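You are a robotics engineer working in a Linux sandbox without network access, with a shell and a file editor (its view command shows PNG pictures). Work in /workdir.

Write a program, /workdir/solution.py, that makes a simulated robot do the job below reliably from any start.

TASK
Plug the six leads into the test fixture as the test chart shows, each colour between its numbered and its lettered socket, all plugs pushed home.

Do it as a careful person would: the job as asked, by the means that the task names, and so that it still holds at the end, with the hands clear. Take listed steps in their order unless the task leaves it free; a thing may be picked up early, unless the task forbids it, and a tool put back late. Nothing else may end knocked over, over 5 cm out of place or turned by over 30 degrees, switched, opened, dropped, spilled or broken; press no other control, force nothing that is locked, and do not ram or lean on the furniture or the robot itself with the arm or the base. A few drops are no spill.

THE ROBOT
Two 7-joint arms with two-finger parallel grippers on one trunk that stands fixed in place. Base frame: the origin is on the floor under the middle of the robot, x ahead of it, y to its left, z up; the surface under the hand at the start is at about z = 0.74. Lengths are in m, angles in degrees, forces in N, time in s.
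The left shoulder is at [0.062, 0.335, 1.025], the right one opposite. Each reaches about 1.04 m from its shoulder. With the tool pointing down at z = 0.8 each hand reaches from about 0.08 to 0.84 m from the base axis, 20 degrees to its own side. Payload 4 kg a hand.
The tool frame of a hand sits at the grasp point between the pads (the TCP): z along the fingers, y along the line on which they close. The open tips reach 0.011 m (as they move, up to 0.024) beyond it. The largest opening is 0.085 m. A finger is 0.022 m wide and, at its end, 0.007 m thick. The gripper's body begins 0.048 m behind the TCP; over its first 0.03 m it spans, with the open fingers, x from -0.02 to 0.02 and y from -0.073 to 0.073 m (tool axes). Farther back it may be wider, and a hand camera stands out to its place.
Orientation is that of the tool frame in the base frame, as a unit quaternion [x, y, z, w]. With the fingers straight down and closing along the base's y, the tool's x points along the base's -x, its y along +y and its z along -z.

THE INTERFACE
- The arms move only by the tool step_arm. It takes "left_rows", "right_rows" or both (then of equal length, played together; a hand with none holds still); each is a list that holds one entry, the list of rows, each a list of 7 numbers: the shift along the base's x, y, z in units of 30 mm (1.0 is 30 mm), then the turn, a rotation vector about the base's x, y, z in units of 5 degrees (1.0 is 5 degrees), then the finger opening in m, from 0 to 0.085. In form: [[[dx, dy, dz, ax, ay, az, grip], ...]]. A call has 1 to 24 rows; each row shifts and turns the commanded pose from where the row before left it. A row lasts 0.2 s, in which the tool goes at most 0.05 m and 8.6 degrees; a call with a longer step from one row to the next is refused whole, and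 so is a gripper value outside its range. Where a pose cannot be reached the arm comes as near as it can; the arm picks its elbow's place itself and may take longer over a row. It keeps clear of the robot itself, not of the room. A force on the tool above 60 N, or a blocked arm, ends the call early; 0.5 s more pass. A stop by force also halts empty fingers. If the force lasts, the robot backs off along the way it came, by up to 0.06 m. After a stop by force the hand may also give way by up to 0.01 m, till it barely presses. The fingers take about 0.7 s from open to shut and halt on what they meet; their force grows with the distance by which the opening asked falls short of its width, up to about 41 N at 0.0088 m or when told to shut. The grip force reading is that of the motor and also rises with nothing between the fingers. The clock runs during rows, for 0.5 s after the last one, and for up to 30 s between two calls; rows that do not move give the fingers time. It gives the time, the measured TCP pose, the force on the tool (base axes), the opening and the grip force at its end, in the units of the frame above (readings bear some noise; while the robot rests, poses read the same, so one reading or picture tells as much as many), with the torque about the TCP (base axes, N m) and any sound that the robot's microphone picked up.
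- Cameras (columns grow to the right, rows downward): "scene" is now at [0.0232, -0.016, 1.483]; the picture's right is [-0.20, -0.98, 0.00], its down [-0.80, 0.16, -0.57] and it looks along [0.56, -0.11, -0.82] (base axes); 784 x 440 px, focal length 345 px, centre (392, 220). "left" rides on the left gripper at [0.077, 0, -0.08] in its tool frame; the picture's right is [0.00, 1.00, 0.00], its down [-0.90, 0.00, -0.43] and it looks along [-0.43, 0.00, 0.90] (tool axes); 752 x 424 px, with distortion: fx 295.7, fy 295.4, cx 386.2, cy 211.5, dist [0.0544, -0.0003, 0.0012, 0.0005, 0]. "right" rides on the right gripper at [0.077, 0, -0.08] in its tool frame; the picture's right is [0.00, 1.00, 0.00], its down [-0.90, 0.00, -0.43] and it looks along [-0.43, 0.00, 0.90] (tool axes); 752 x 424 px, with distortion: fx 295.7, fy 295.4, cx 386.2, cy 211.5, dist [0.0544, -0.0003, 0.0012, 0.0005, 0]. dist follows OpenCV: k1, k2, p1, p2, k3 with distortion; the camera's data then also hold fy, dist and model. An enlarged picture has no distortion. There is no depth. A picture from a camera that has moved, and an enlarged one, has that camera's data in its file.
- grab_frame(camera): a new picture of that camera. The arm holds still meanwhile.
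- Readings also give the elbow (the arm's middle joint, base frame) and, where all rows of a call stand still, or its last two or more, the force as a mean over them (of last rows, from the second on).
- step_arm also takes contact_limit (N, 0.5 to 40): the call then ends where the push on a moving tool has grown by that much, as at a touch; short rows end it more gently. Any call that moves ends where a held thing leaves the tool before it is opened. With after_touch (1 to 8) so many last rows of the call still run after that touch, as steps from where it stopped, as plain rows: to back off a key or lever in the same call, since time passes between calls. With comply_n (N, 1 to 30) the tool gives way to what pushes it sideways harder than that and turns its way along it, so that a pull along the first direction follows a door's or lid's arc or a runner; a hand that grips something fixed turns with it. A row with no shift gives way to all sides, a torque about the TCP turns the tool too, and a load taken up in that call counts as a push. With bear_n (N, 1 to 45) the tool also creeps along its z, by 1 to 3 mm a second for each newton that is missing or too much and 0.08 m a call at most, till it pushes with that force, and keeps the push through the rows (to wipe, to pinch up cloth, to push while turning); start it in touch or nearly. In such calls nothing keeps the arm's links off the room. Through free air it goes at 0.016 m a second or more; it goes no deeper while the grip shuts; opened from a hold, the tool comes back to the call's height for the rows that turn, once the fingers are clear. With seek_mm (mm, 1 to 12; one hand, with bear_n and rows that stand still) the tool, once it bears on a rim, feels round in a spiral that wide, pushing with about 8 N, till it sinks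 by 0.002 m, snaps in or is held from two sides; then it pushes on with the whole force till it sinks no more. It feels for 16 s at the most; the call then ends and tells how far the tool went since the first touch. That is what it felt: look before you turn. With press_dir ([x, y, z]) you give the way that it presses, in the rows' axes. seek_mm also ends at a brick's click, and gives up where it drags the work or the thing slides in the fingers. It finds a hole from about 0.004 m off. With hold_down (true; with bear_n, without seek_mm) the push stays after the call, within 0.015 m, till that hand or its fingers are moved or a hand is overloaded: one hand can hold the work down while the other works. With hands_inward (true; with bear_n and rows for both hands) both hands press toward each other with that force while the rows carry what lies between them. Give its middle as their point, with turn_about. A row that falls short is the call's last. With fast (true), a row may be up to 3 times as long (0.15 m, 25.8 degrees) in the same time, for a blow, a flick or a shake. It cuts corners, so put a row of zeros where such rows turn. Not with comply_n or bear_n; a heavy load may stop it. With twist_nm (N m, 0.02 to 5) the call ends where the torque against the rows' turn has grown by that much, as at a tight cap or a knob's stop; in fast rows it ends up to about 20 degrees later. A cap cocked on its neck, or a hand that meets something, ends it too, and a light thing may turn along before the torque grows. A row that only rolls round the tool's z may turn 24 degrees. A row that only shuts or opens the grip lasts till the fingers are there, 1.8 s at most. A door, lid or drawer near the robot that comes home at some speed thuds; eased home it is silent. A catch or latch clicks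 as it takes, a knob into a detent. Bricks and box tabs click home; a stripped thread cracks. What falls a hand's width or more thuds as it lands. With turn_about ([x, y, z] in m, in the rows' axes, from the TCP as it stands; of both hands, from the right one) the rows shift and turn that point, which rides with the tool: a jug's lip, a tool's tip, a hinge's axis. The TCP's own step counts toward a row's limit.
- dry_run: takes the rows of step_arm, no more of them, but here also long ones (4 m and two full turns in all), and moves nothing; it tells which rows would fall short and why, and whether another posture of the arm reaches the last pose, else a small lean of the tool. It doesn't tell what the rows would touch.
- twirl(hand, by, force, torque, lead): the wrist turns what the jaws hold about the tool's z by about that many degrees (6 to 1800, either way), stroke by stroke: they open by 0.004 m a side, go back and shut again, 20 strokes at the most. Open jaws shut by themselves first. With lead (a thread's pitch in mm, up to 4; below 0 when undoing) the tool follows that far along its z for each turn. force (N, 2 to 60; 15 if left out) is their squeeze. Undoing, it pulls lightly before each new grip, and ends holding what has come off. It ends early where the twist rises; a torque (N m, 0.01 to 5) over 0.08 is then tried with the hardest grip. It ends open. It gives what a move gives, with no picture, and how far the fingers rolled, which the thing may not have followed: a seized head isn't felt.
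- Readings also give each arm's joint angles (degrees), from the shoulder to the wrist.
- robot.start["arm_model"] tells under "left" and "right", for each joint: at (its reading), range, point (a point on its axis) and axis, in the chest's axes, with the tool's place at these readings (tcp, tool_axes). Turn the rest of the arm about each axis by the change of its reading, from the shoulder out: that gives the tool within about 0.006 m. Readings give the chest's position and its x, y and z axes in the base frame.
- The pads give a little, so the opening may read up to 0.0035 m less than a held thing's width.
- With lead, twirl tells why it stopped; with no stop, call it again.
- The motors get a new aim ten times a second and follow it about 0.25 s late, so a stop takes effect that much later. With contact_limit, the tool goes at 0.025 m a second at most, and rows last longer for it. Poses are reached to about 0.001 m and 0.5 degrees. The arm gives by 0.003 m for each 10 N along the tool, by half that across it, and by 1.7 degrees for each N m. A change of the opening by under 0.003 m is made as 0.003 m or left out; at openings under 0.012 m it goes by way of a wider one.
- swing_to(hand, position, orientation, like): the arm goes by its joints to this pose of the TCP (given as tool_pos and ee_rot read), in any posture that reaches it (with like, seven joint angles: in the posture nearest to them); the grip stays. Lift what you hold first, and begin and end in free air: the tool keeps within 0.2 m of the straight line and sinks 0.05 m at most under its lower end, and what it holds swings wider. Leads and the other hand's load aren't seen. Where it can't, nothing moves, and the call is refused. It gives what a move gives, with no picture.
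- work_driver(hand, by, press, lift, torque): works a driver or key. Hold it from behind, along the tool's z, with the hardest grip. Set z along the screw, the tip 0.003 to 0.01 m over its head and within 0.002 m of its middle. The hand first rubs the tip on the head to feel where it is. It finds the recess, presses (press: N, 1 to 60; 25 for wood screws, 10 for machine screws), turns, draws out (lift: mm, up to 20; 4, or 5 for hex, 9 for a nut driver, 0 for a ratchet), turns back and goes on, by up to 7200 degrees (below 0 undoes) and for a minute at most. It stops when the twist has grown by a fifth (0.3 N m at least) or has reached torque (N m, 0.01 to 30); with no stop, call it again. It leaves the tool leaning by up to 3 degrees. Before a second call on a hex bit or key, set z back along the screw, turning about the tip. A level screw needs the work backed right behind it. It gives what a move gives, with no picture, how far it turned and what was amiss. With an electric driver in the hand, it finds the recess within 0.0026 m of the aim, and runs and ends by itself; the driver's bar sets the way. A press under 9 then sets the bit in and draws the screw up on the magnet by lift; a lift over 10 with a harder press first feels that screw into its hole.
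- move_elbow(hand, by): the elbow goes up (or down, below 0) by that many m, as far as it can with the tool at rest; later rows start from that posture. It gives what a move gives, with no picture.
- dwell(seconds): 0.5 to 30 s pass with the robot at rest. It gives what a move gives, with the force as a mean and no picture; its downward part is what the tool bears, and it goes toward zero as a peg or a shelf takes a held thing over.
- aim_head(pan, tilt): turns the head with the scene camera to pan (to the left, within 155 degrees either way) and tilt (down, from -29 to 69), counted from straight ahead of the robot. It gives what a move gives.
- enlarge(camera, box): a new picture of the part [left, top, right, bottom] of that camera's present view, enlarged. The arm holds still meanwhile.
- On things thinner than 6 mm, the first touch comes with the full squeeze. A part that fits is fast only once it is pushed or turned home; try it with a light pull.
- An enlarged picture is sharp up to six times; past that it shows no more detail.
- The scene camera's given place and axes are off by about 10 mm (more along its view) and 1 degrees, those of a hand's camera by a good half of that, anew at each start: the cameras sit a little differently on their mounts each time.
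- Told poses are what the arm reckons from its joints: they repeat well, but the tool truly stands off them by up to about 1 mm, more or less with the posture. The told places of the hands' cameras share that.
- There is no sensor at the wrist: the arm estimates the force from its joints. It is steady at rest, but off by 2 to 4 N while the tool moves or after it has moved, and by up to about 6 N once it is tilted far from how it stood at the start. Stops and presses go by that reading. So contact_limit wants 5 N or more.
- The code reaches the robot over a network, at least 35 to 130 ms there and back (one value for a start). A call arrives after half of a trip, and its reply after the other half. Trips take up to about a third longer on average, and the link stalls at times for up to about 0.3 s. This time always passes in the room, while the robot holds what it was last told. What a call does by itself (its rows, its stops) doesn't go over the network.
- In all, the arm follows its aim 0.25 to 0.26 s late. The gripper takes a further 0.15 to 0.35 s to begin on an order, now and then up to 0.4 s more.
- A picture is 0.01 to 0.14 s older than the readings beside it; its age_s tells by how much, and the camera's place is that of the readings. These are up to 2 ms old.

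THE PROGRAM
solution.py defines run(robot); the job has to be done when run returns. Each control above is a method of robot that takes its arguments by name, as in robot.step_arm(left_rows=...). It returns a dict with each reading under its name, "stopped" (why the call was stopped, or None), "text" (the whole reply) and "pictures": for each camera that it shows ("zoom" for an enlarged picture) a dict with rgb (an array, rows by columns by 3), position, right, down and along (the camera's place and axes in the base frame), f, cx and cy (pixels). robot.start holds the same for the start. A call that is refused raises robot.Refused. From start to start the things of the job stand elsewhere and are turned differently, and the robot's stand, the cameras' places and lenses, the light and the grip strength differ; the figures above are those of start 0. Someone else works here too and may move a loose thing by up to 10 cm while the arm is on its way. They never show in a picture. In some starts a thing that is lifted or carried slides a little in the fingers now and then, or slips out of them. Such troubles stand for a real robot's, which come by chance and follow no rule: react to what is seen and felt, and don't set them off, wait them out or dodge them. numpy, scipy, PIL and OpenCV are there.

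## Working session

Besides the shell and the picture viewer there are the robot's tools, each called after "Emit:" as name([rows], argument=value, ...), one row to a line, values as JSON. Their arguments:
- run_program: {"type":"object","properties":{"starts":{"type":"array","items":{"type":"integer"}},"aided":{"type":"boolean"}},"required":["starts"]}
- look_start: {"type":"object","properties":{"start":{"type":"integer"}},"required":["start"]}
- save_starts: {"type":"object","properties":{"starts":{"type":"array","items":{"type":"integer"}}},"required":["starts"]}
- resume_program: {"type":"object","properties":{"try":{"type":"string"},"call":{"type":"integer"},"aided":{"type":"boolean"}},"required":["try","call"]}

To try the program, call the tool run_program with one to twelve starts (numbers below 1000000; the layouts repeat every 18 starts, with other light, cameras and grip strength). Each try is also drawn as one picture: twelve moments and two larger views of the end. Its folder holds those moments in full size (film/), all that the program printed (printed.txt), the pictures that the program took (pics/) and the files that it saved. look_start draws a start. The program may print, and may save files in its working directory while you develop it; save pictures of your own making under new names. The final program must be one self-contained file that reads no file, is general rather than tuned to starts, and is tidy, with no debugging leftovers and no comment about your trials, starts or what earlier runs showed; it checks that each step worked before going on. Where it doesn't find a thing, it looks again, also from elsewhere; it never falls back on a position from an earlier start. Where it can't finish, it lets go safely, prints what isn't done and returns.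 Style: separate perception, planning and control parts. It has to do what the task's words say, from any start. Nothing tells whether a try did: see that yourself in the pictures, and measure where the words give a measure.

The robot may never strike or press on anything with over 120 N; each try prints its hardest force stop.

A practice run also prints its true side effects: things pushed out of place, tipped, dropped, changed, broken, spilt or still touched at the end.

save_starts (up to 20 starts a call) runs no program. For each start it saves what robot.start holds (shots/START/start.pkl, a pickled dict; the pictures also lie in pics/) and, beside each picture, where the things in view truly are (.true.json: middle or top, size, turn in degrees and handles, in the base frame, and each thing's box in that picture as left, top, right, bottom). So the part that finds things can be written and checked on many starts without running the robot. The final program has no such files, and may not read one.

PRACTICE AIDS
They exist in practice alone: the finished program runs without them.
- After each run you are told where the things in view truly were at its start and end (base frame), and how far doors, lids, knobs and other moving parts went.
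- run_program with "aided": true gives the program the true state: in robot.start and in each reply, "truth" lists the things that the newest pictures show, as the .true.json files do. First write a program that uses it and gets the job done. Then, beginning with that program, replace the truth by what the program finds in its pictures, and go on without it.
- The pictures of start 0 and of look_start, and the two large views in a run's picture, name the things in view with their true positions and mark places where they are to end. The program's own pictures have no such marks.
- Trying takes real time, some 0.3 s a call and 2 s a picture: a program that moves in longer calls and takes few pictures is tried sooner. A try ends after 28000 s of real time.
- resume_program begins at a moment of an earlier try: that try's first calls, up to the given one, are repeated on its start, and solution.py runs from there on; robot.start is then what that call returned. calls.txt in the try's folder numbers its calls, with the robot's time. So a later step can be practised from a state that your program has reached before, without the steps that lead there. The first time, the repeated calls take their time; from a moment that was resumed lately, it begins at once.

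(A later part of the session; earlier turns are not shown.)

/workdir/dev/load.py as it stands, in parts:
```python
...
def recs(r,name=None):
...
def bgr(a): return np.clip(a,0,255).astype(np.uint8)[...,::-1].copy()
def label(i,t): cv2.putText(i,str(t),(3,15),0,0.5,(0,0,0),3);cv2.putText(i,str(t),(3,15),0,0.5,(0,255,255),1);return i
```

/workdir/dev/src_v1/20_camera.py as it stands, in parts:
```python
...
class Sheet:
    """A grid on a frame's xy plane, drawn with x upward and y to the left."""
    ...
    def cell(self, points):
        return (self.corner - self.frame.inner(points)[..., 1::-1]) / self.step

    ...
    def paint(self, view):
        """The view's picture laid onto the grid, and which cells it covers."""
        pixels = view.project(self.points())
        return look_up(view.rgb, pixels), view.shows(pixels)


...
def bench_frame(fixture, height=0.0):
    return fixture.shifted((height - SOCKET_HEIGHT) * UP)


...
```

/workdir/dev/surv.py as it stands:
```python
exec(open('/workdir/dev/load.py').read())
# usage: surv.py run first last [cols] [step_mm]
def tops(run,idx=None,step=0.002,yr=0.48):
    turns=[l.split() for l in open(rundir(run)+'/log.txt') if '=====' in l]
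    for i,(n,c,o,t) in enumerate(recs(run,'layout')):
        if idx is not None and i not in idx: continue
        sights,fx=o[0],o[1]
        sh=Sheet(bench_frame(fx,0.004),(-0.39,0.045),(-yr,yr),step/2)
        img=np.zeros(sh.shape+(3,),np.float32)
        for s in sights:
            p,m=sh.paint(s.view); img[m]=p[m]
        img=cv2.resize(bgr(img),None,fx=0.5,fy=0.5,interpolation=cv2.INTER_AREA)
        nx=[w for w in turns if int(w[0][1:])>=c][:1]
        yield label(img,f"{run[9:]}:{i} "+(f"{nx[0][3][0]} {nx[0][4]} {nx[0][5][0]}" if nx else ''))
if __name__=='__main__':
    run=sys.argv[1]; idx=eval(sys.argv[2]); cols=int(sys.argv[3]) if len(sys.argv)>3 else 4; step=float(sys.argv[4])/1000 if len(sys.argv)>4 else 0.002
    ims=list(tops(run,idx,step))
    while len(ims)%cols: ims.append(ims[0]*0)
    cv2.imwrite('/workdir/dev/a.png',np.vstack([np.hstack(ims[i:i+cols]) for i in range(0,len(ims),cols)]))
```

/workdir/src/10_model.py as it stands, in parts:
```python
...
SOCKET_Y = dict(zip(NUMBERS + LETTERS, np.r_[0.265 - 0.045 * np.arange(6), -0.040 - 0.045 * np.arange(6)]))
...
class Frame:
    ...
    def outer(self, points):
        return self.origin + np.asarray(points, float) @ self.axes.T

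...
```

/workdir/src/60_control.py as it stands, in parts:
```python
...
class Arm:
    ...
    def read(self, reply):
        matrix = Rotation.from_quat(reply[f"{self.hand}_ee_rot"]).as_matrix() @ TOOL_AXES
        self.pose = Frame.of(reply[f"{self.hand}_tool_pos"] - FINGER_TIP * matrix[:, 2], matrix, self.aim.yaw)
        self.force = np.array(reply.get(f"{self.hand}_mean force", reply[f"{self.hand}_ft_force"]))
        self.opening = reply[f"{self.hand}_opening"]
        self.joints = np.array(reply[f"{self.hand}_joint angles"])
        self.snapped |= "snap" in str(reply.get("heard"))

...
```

View /workdir/dev/m1.png

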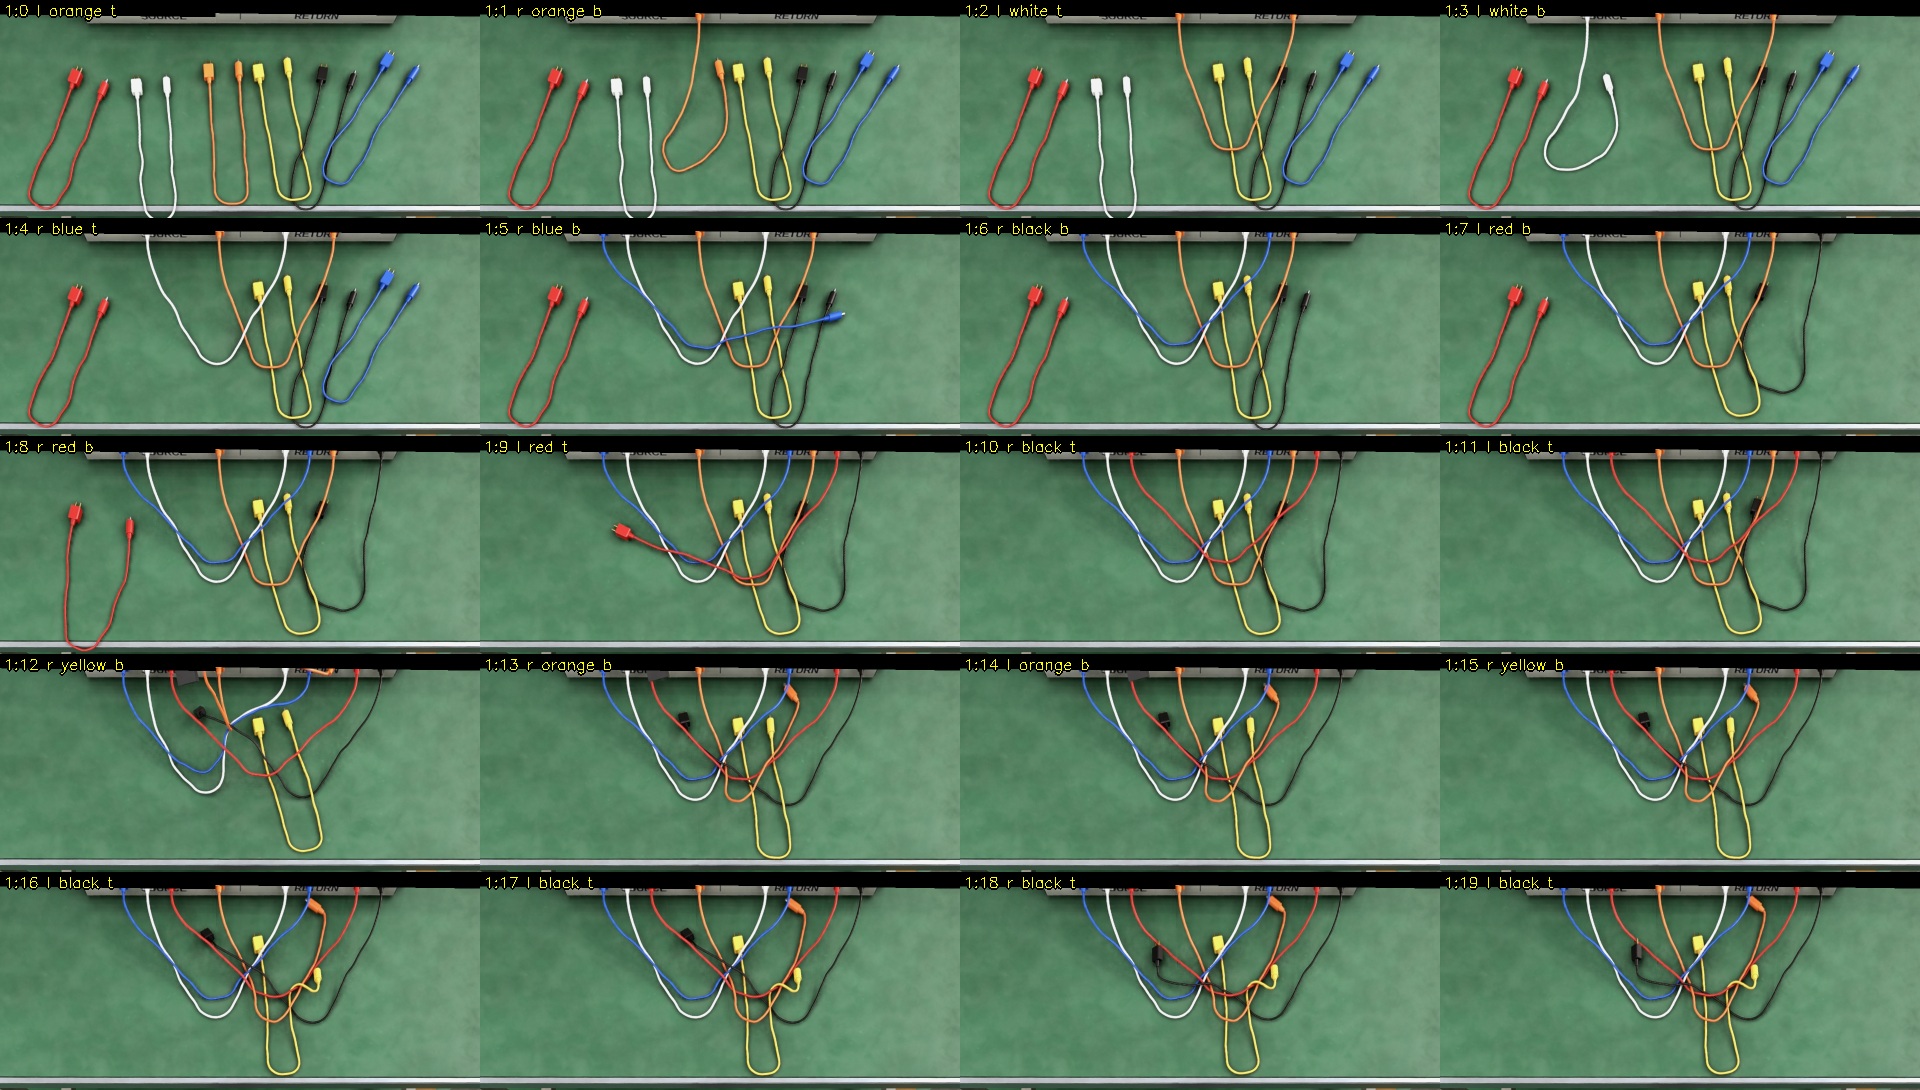

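View /workdir/dev/m2.png

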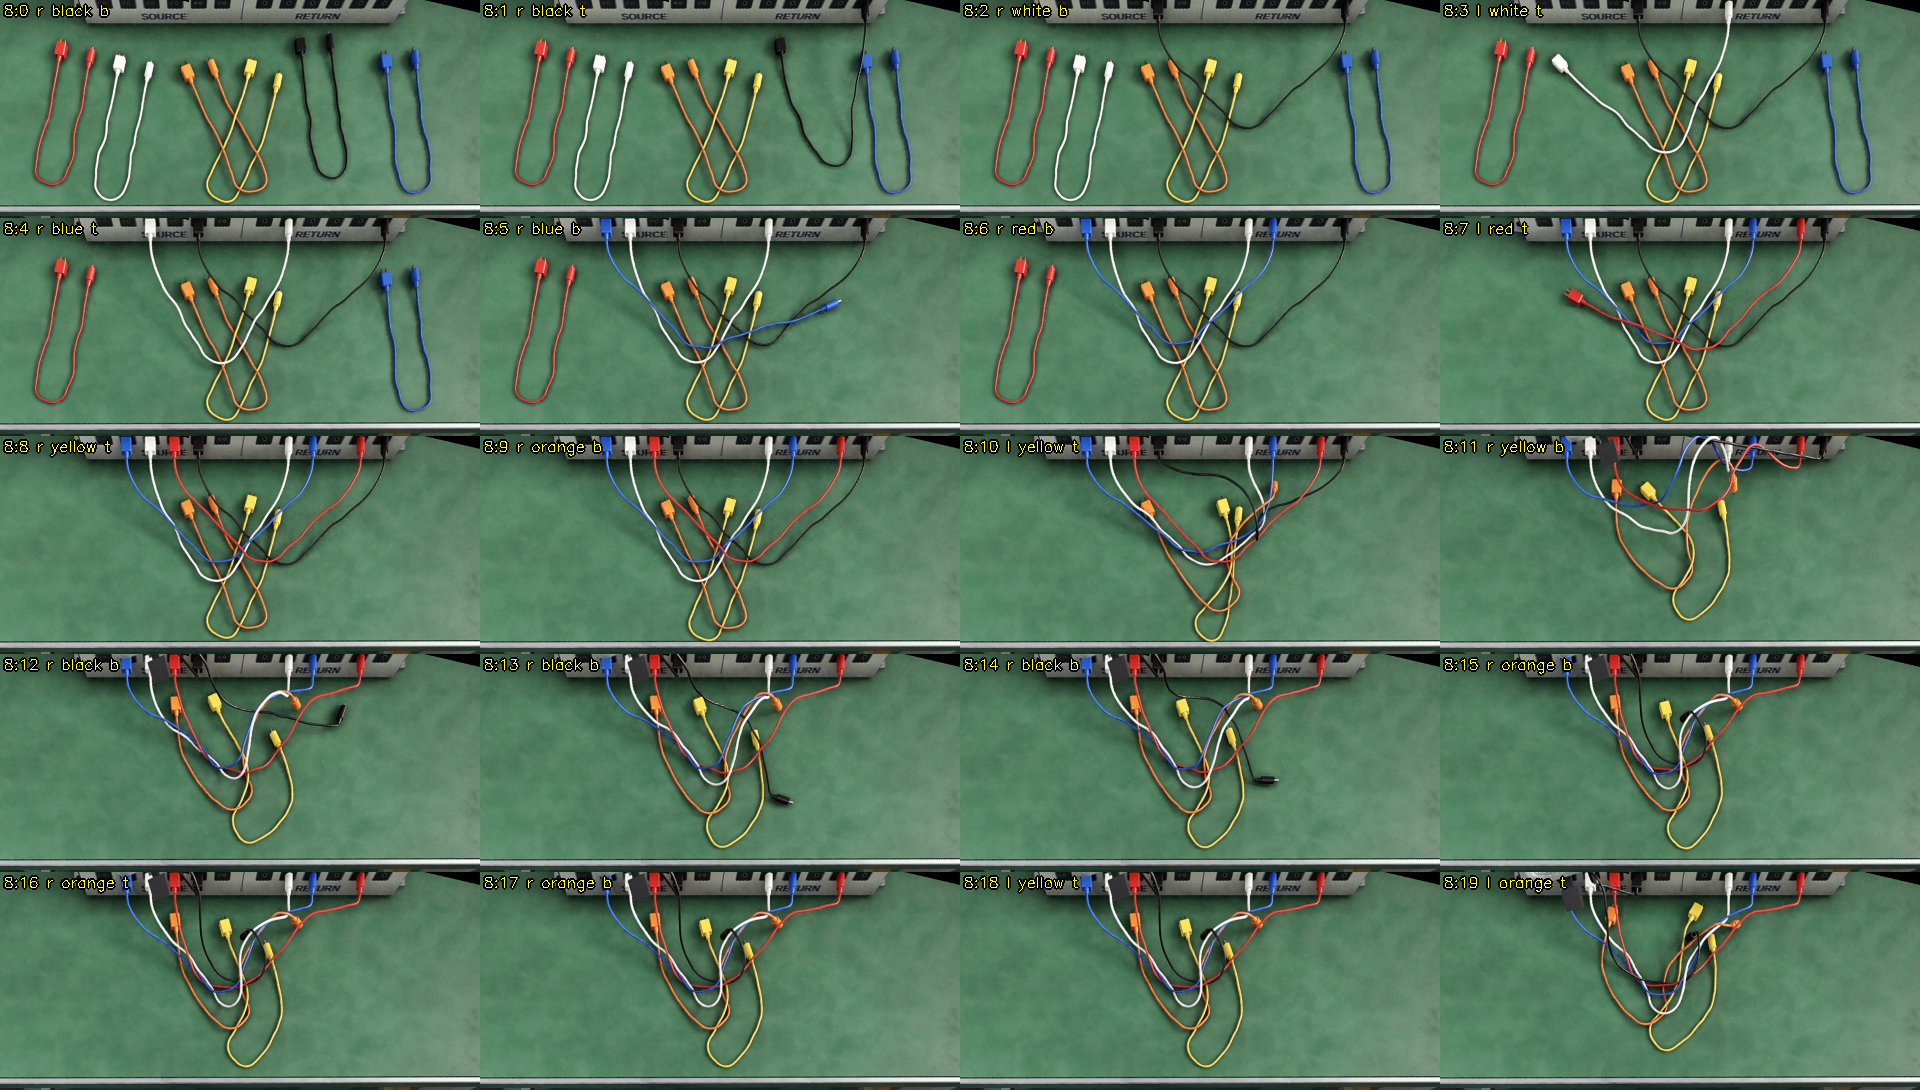

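View /workdir/dev/m3.png

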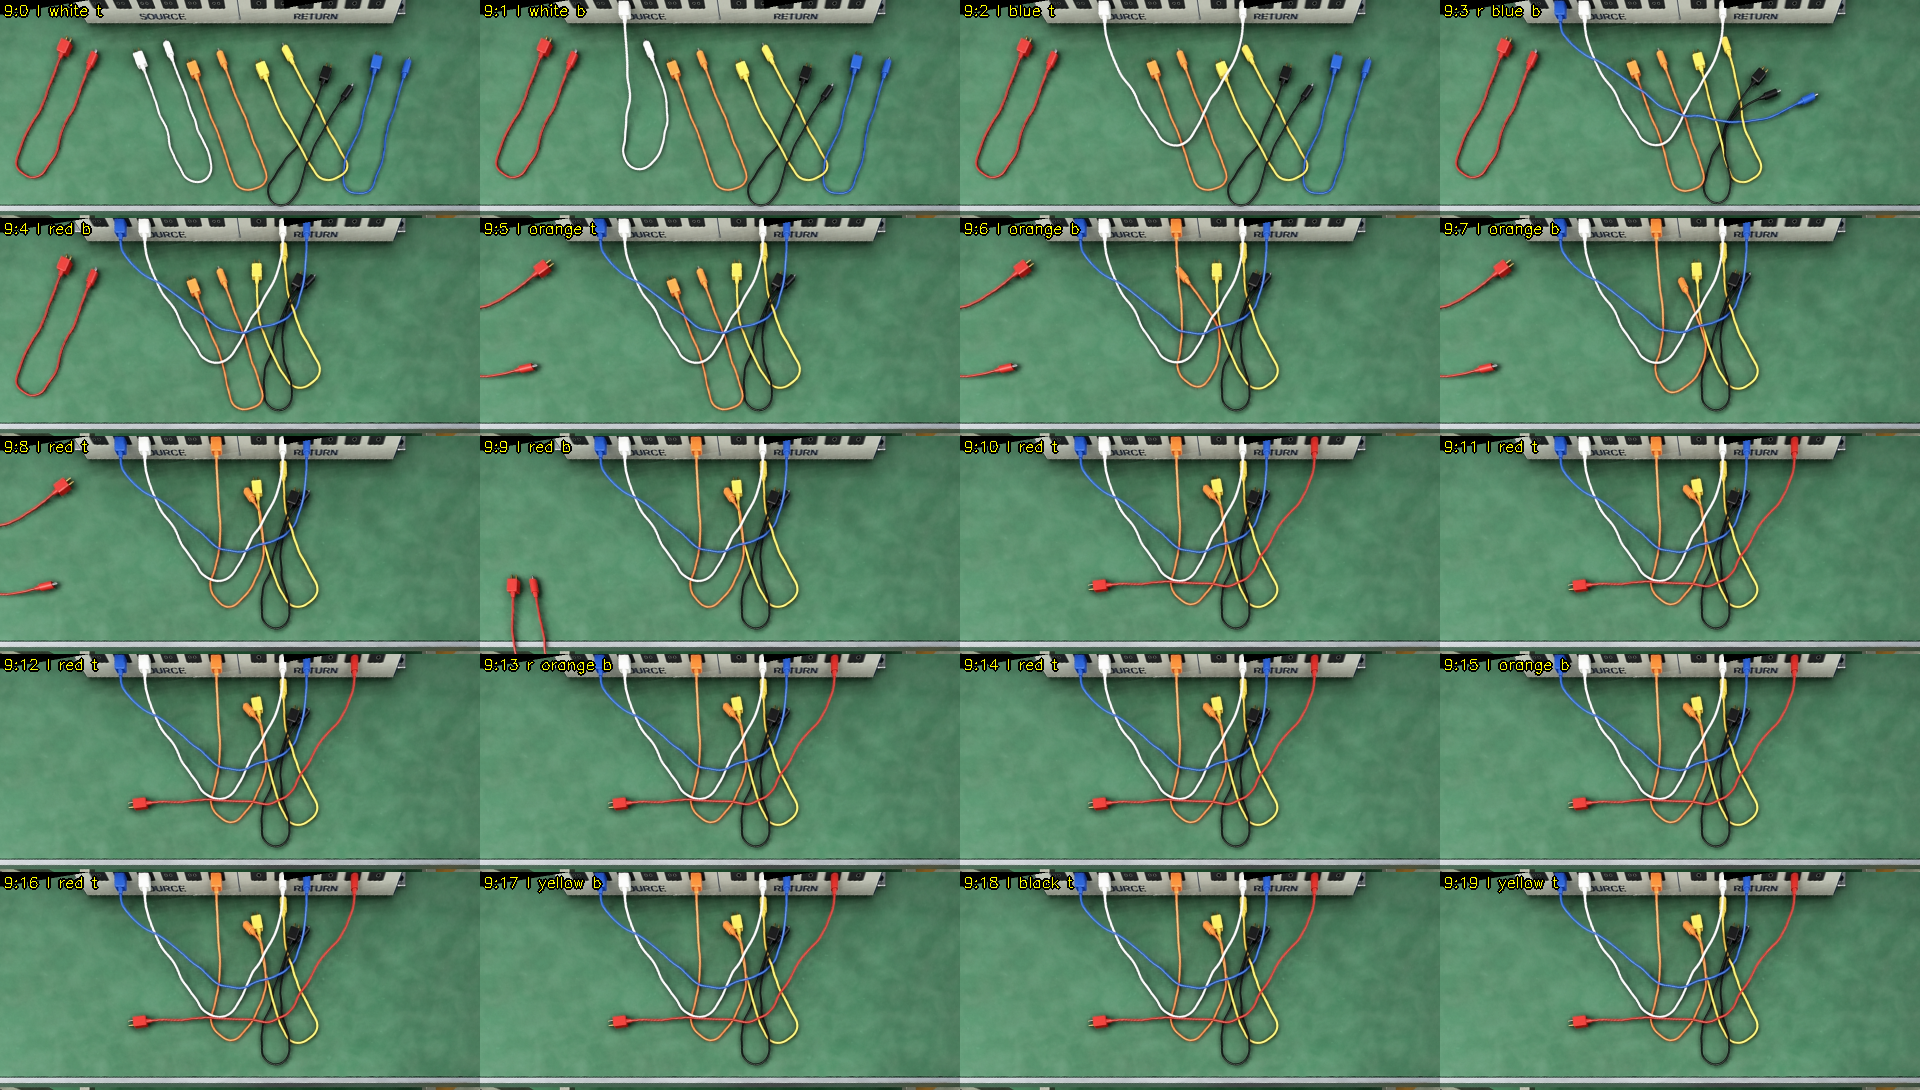

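```bash
cd /workdir; cat > dev/init.py <<'E'
exec(open('/workdir/dev/load.py').read())
L={}
for s in (1,2,5,6,7,8,9,10,11,12,14,15):
    n,c,o,t=next(recs(f'009_start{s}','layout')); L[s]=([x.view for x in o[0]],o[1],o[2])
R=pickle.load(open('/workdir/dev/r8.pkl','rb'))
for s,l in R.items():
    name,views,args=[x for x in l if x[0]=='layout'][0]; L[s]=(views,args[0],args[1])
n,c,o,t=next(recs('007_start16','survey')); L[16]=(o[1],o[0],-0.365)
for s,(views,fx,e) in L.items():
    for v in views: v.picture=dict(v.picture,rgb=v.picture['rgb'])
pickle.dump(L,open('/workdir/dev/init.pkl','wb'))
ims=[]
for s,(views,fx,e) in sorted(L.items()):
    sh=Sheet(bench_frame(fx,0.004),(-0.41,0.03),(-0.48,0.48),0.00075)
    img=np.zeros(sh.shape+(3,),np.float32)
    for v in views:
        p,m=sh.paint(v); img[m]=p[m]
    img=bgr(img)
    for k,c in zip('123456ABCDEF',[(0,255,255),(255,80,0),(255,255,255),(0,0,255),(60,60,60),(0,140,255),(0,255,255),(255,255,255),(255,80,0),(0,140,255),(0,0,255),(60,60,60)]):
        cv2.circle(img,tuple(sh.cell(fx.outer([0.0,SOCKET_Y[k],0])).astype(int).tolist()),9,c,-1)
    ims.append(label(cv2.resize(img,None,fx=0.5,fy=0.5,interpolation=cv2.INTER_AREA),f'{s} x{fx.origin[0]:.2f} y{fx.origin[1]:.2f}'))
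while len(ims)%3: ims.append(ims[0]*0)
cv2.imwrite('/workdir/dev/a.png',np.vstack([np.hstack(ims[i:i+3]) for i in range(0,len(ims),3)]))
E
python3 dev/init.py
```

```text
(no output)
```

View /workdir/dev/a.png

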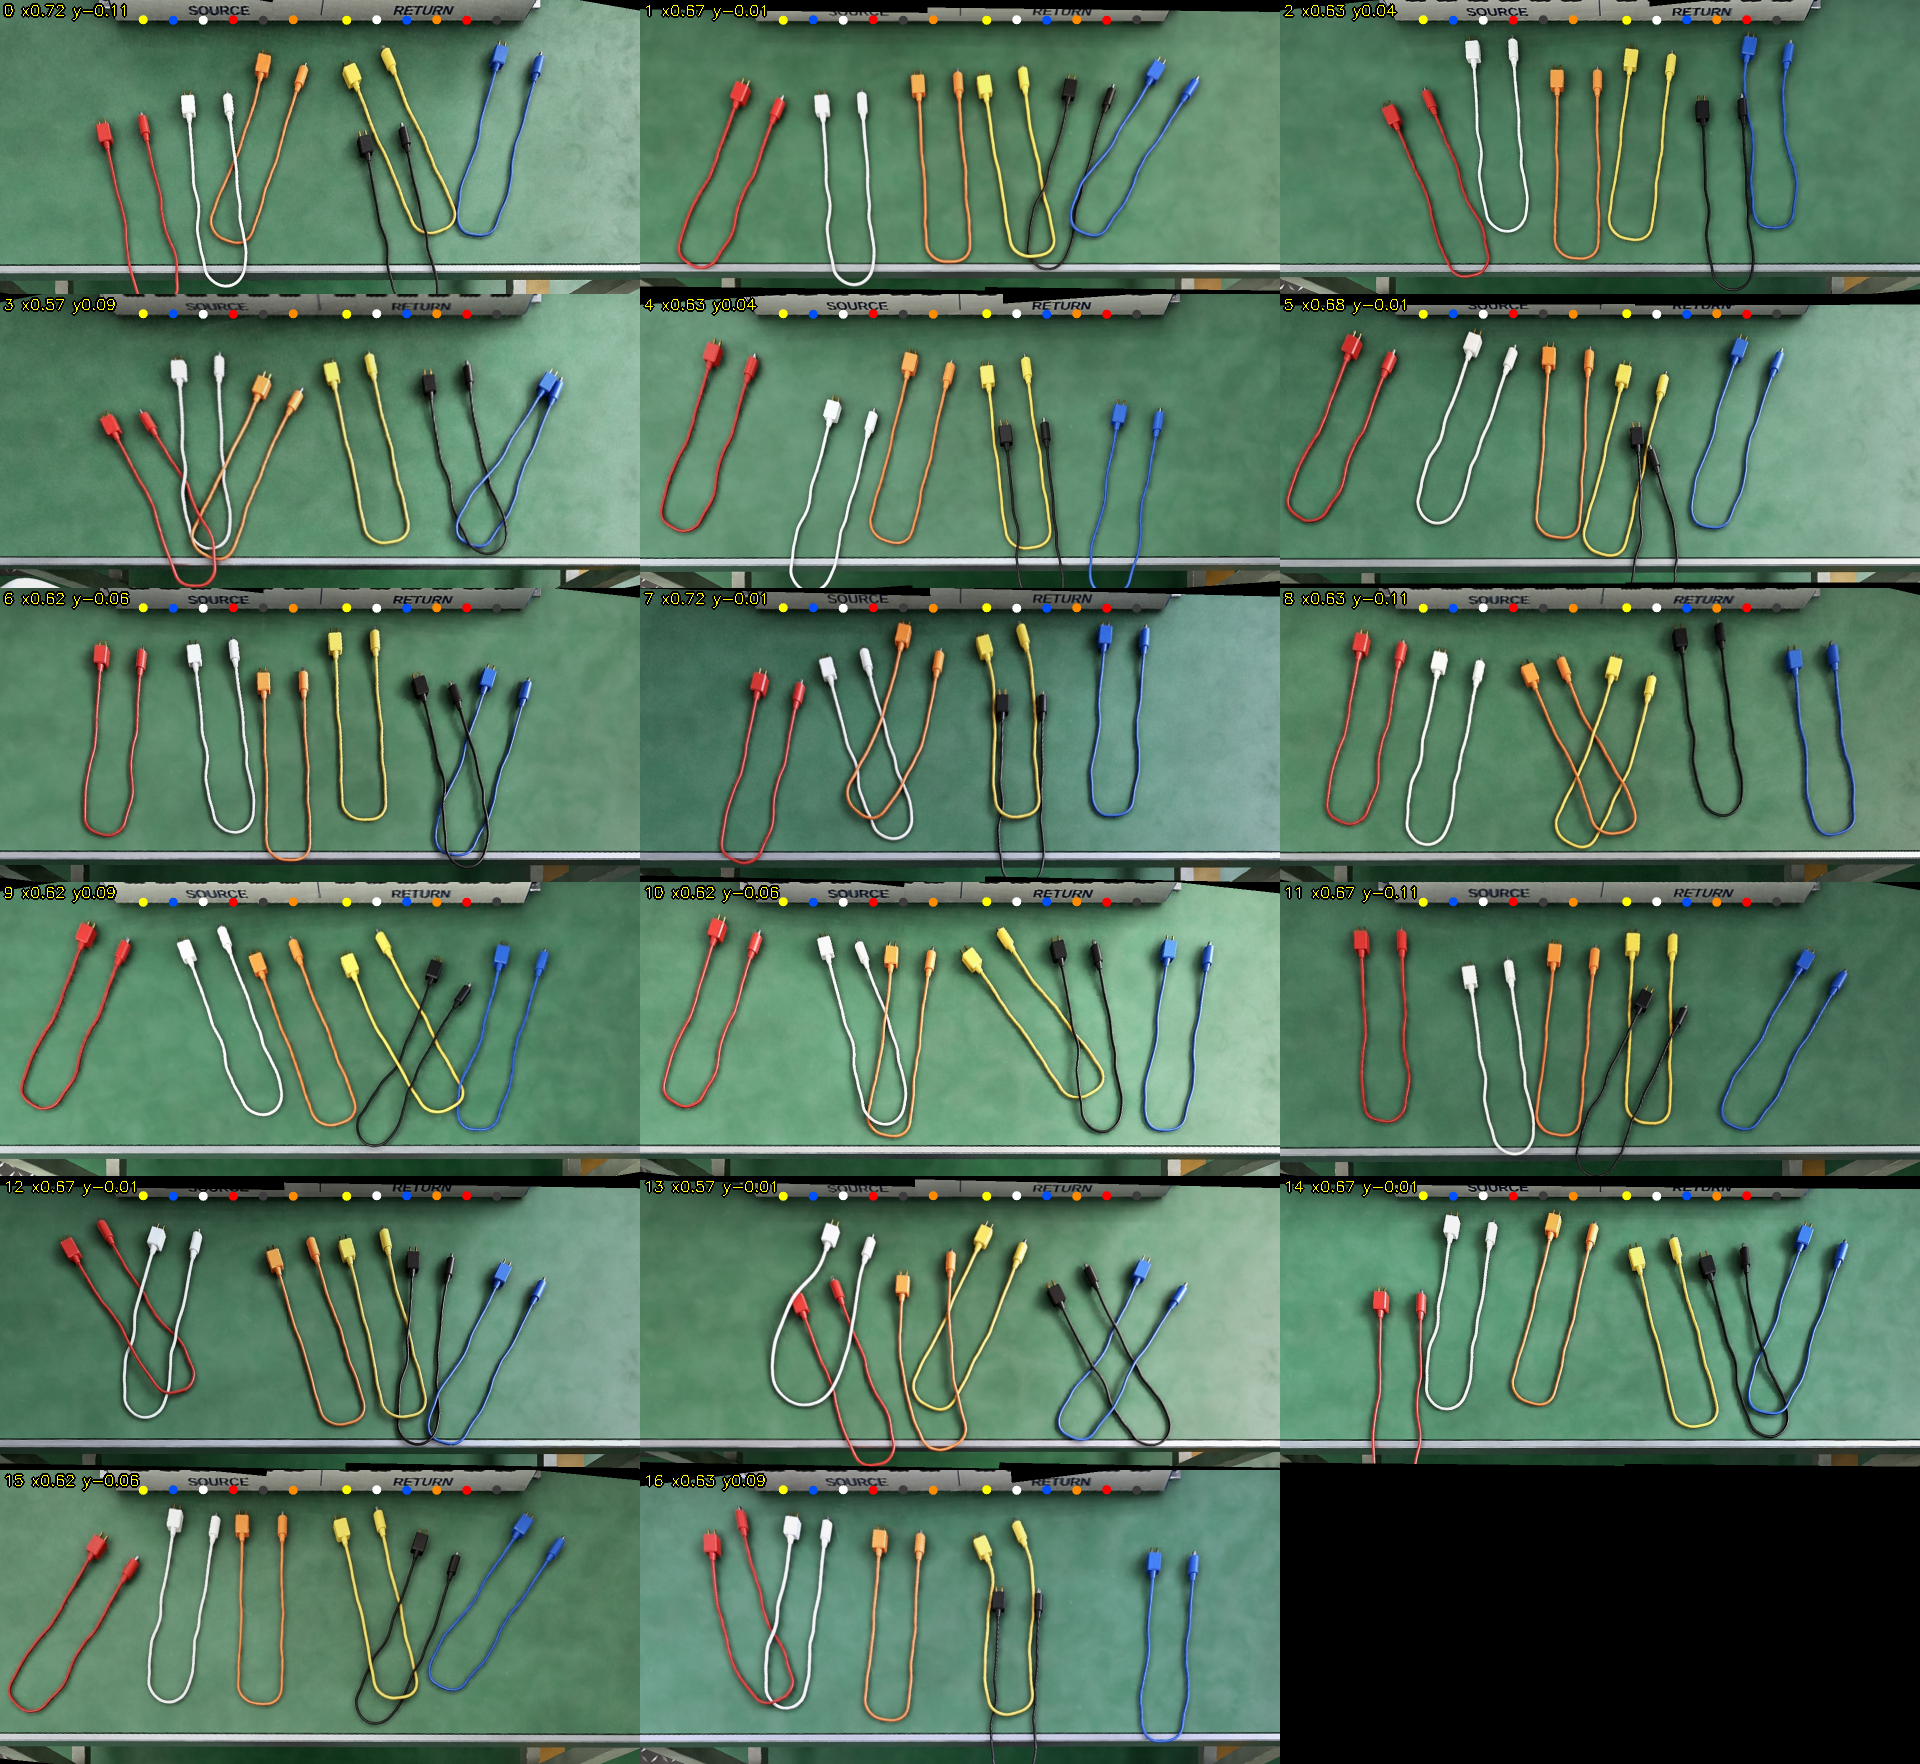

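```bash
cd /workdir; for s in 5 7 10 11; do python3 dev/surv.py 009_start$s 'range(16)' 4 2; cp dev/a.png dev/s$s.png; done
```

```text
(no output)
```

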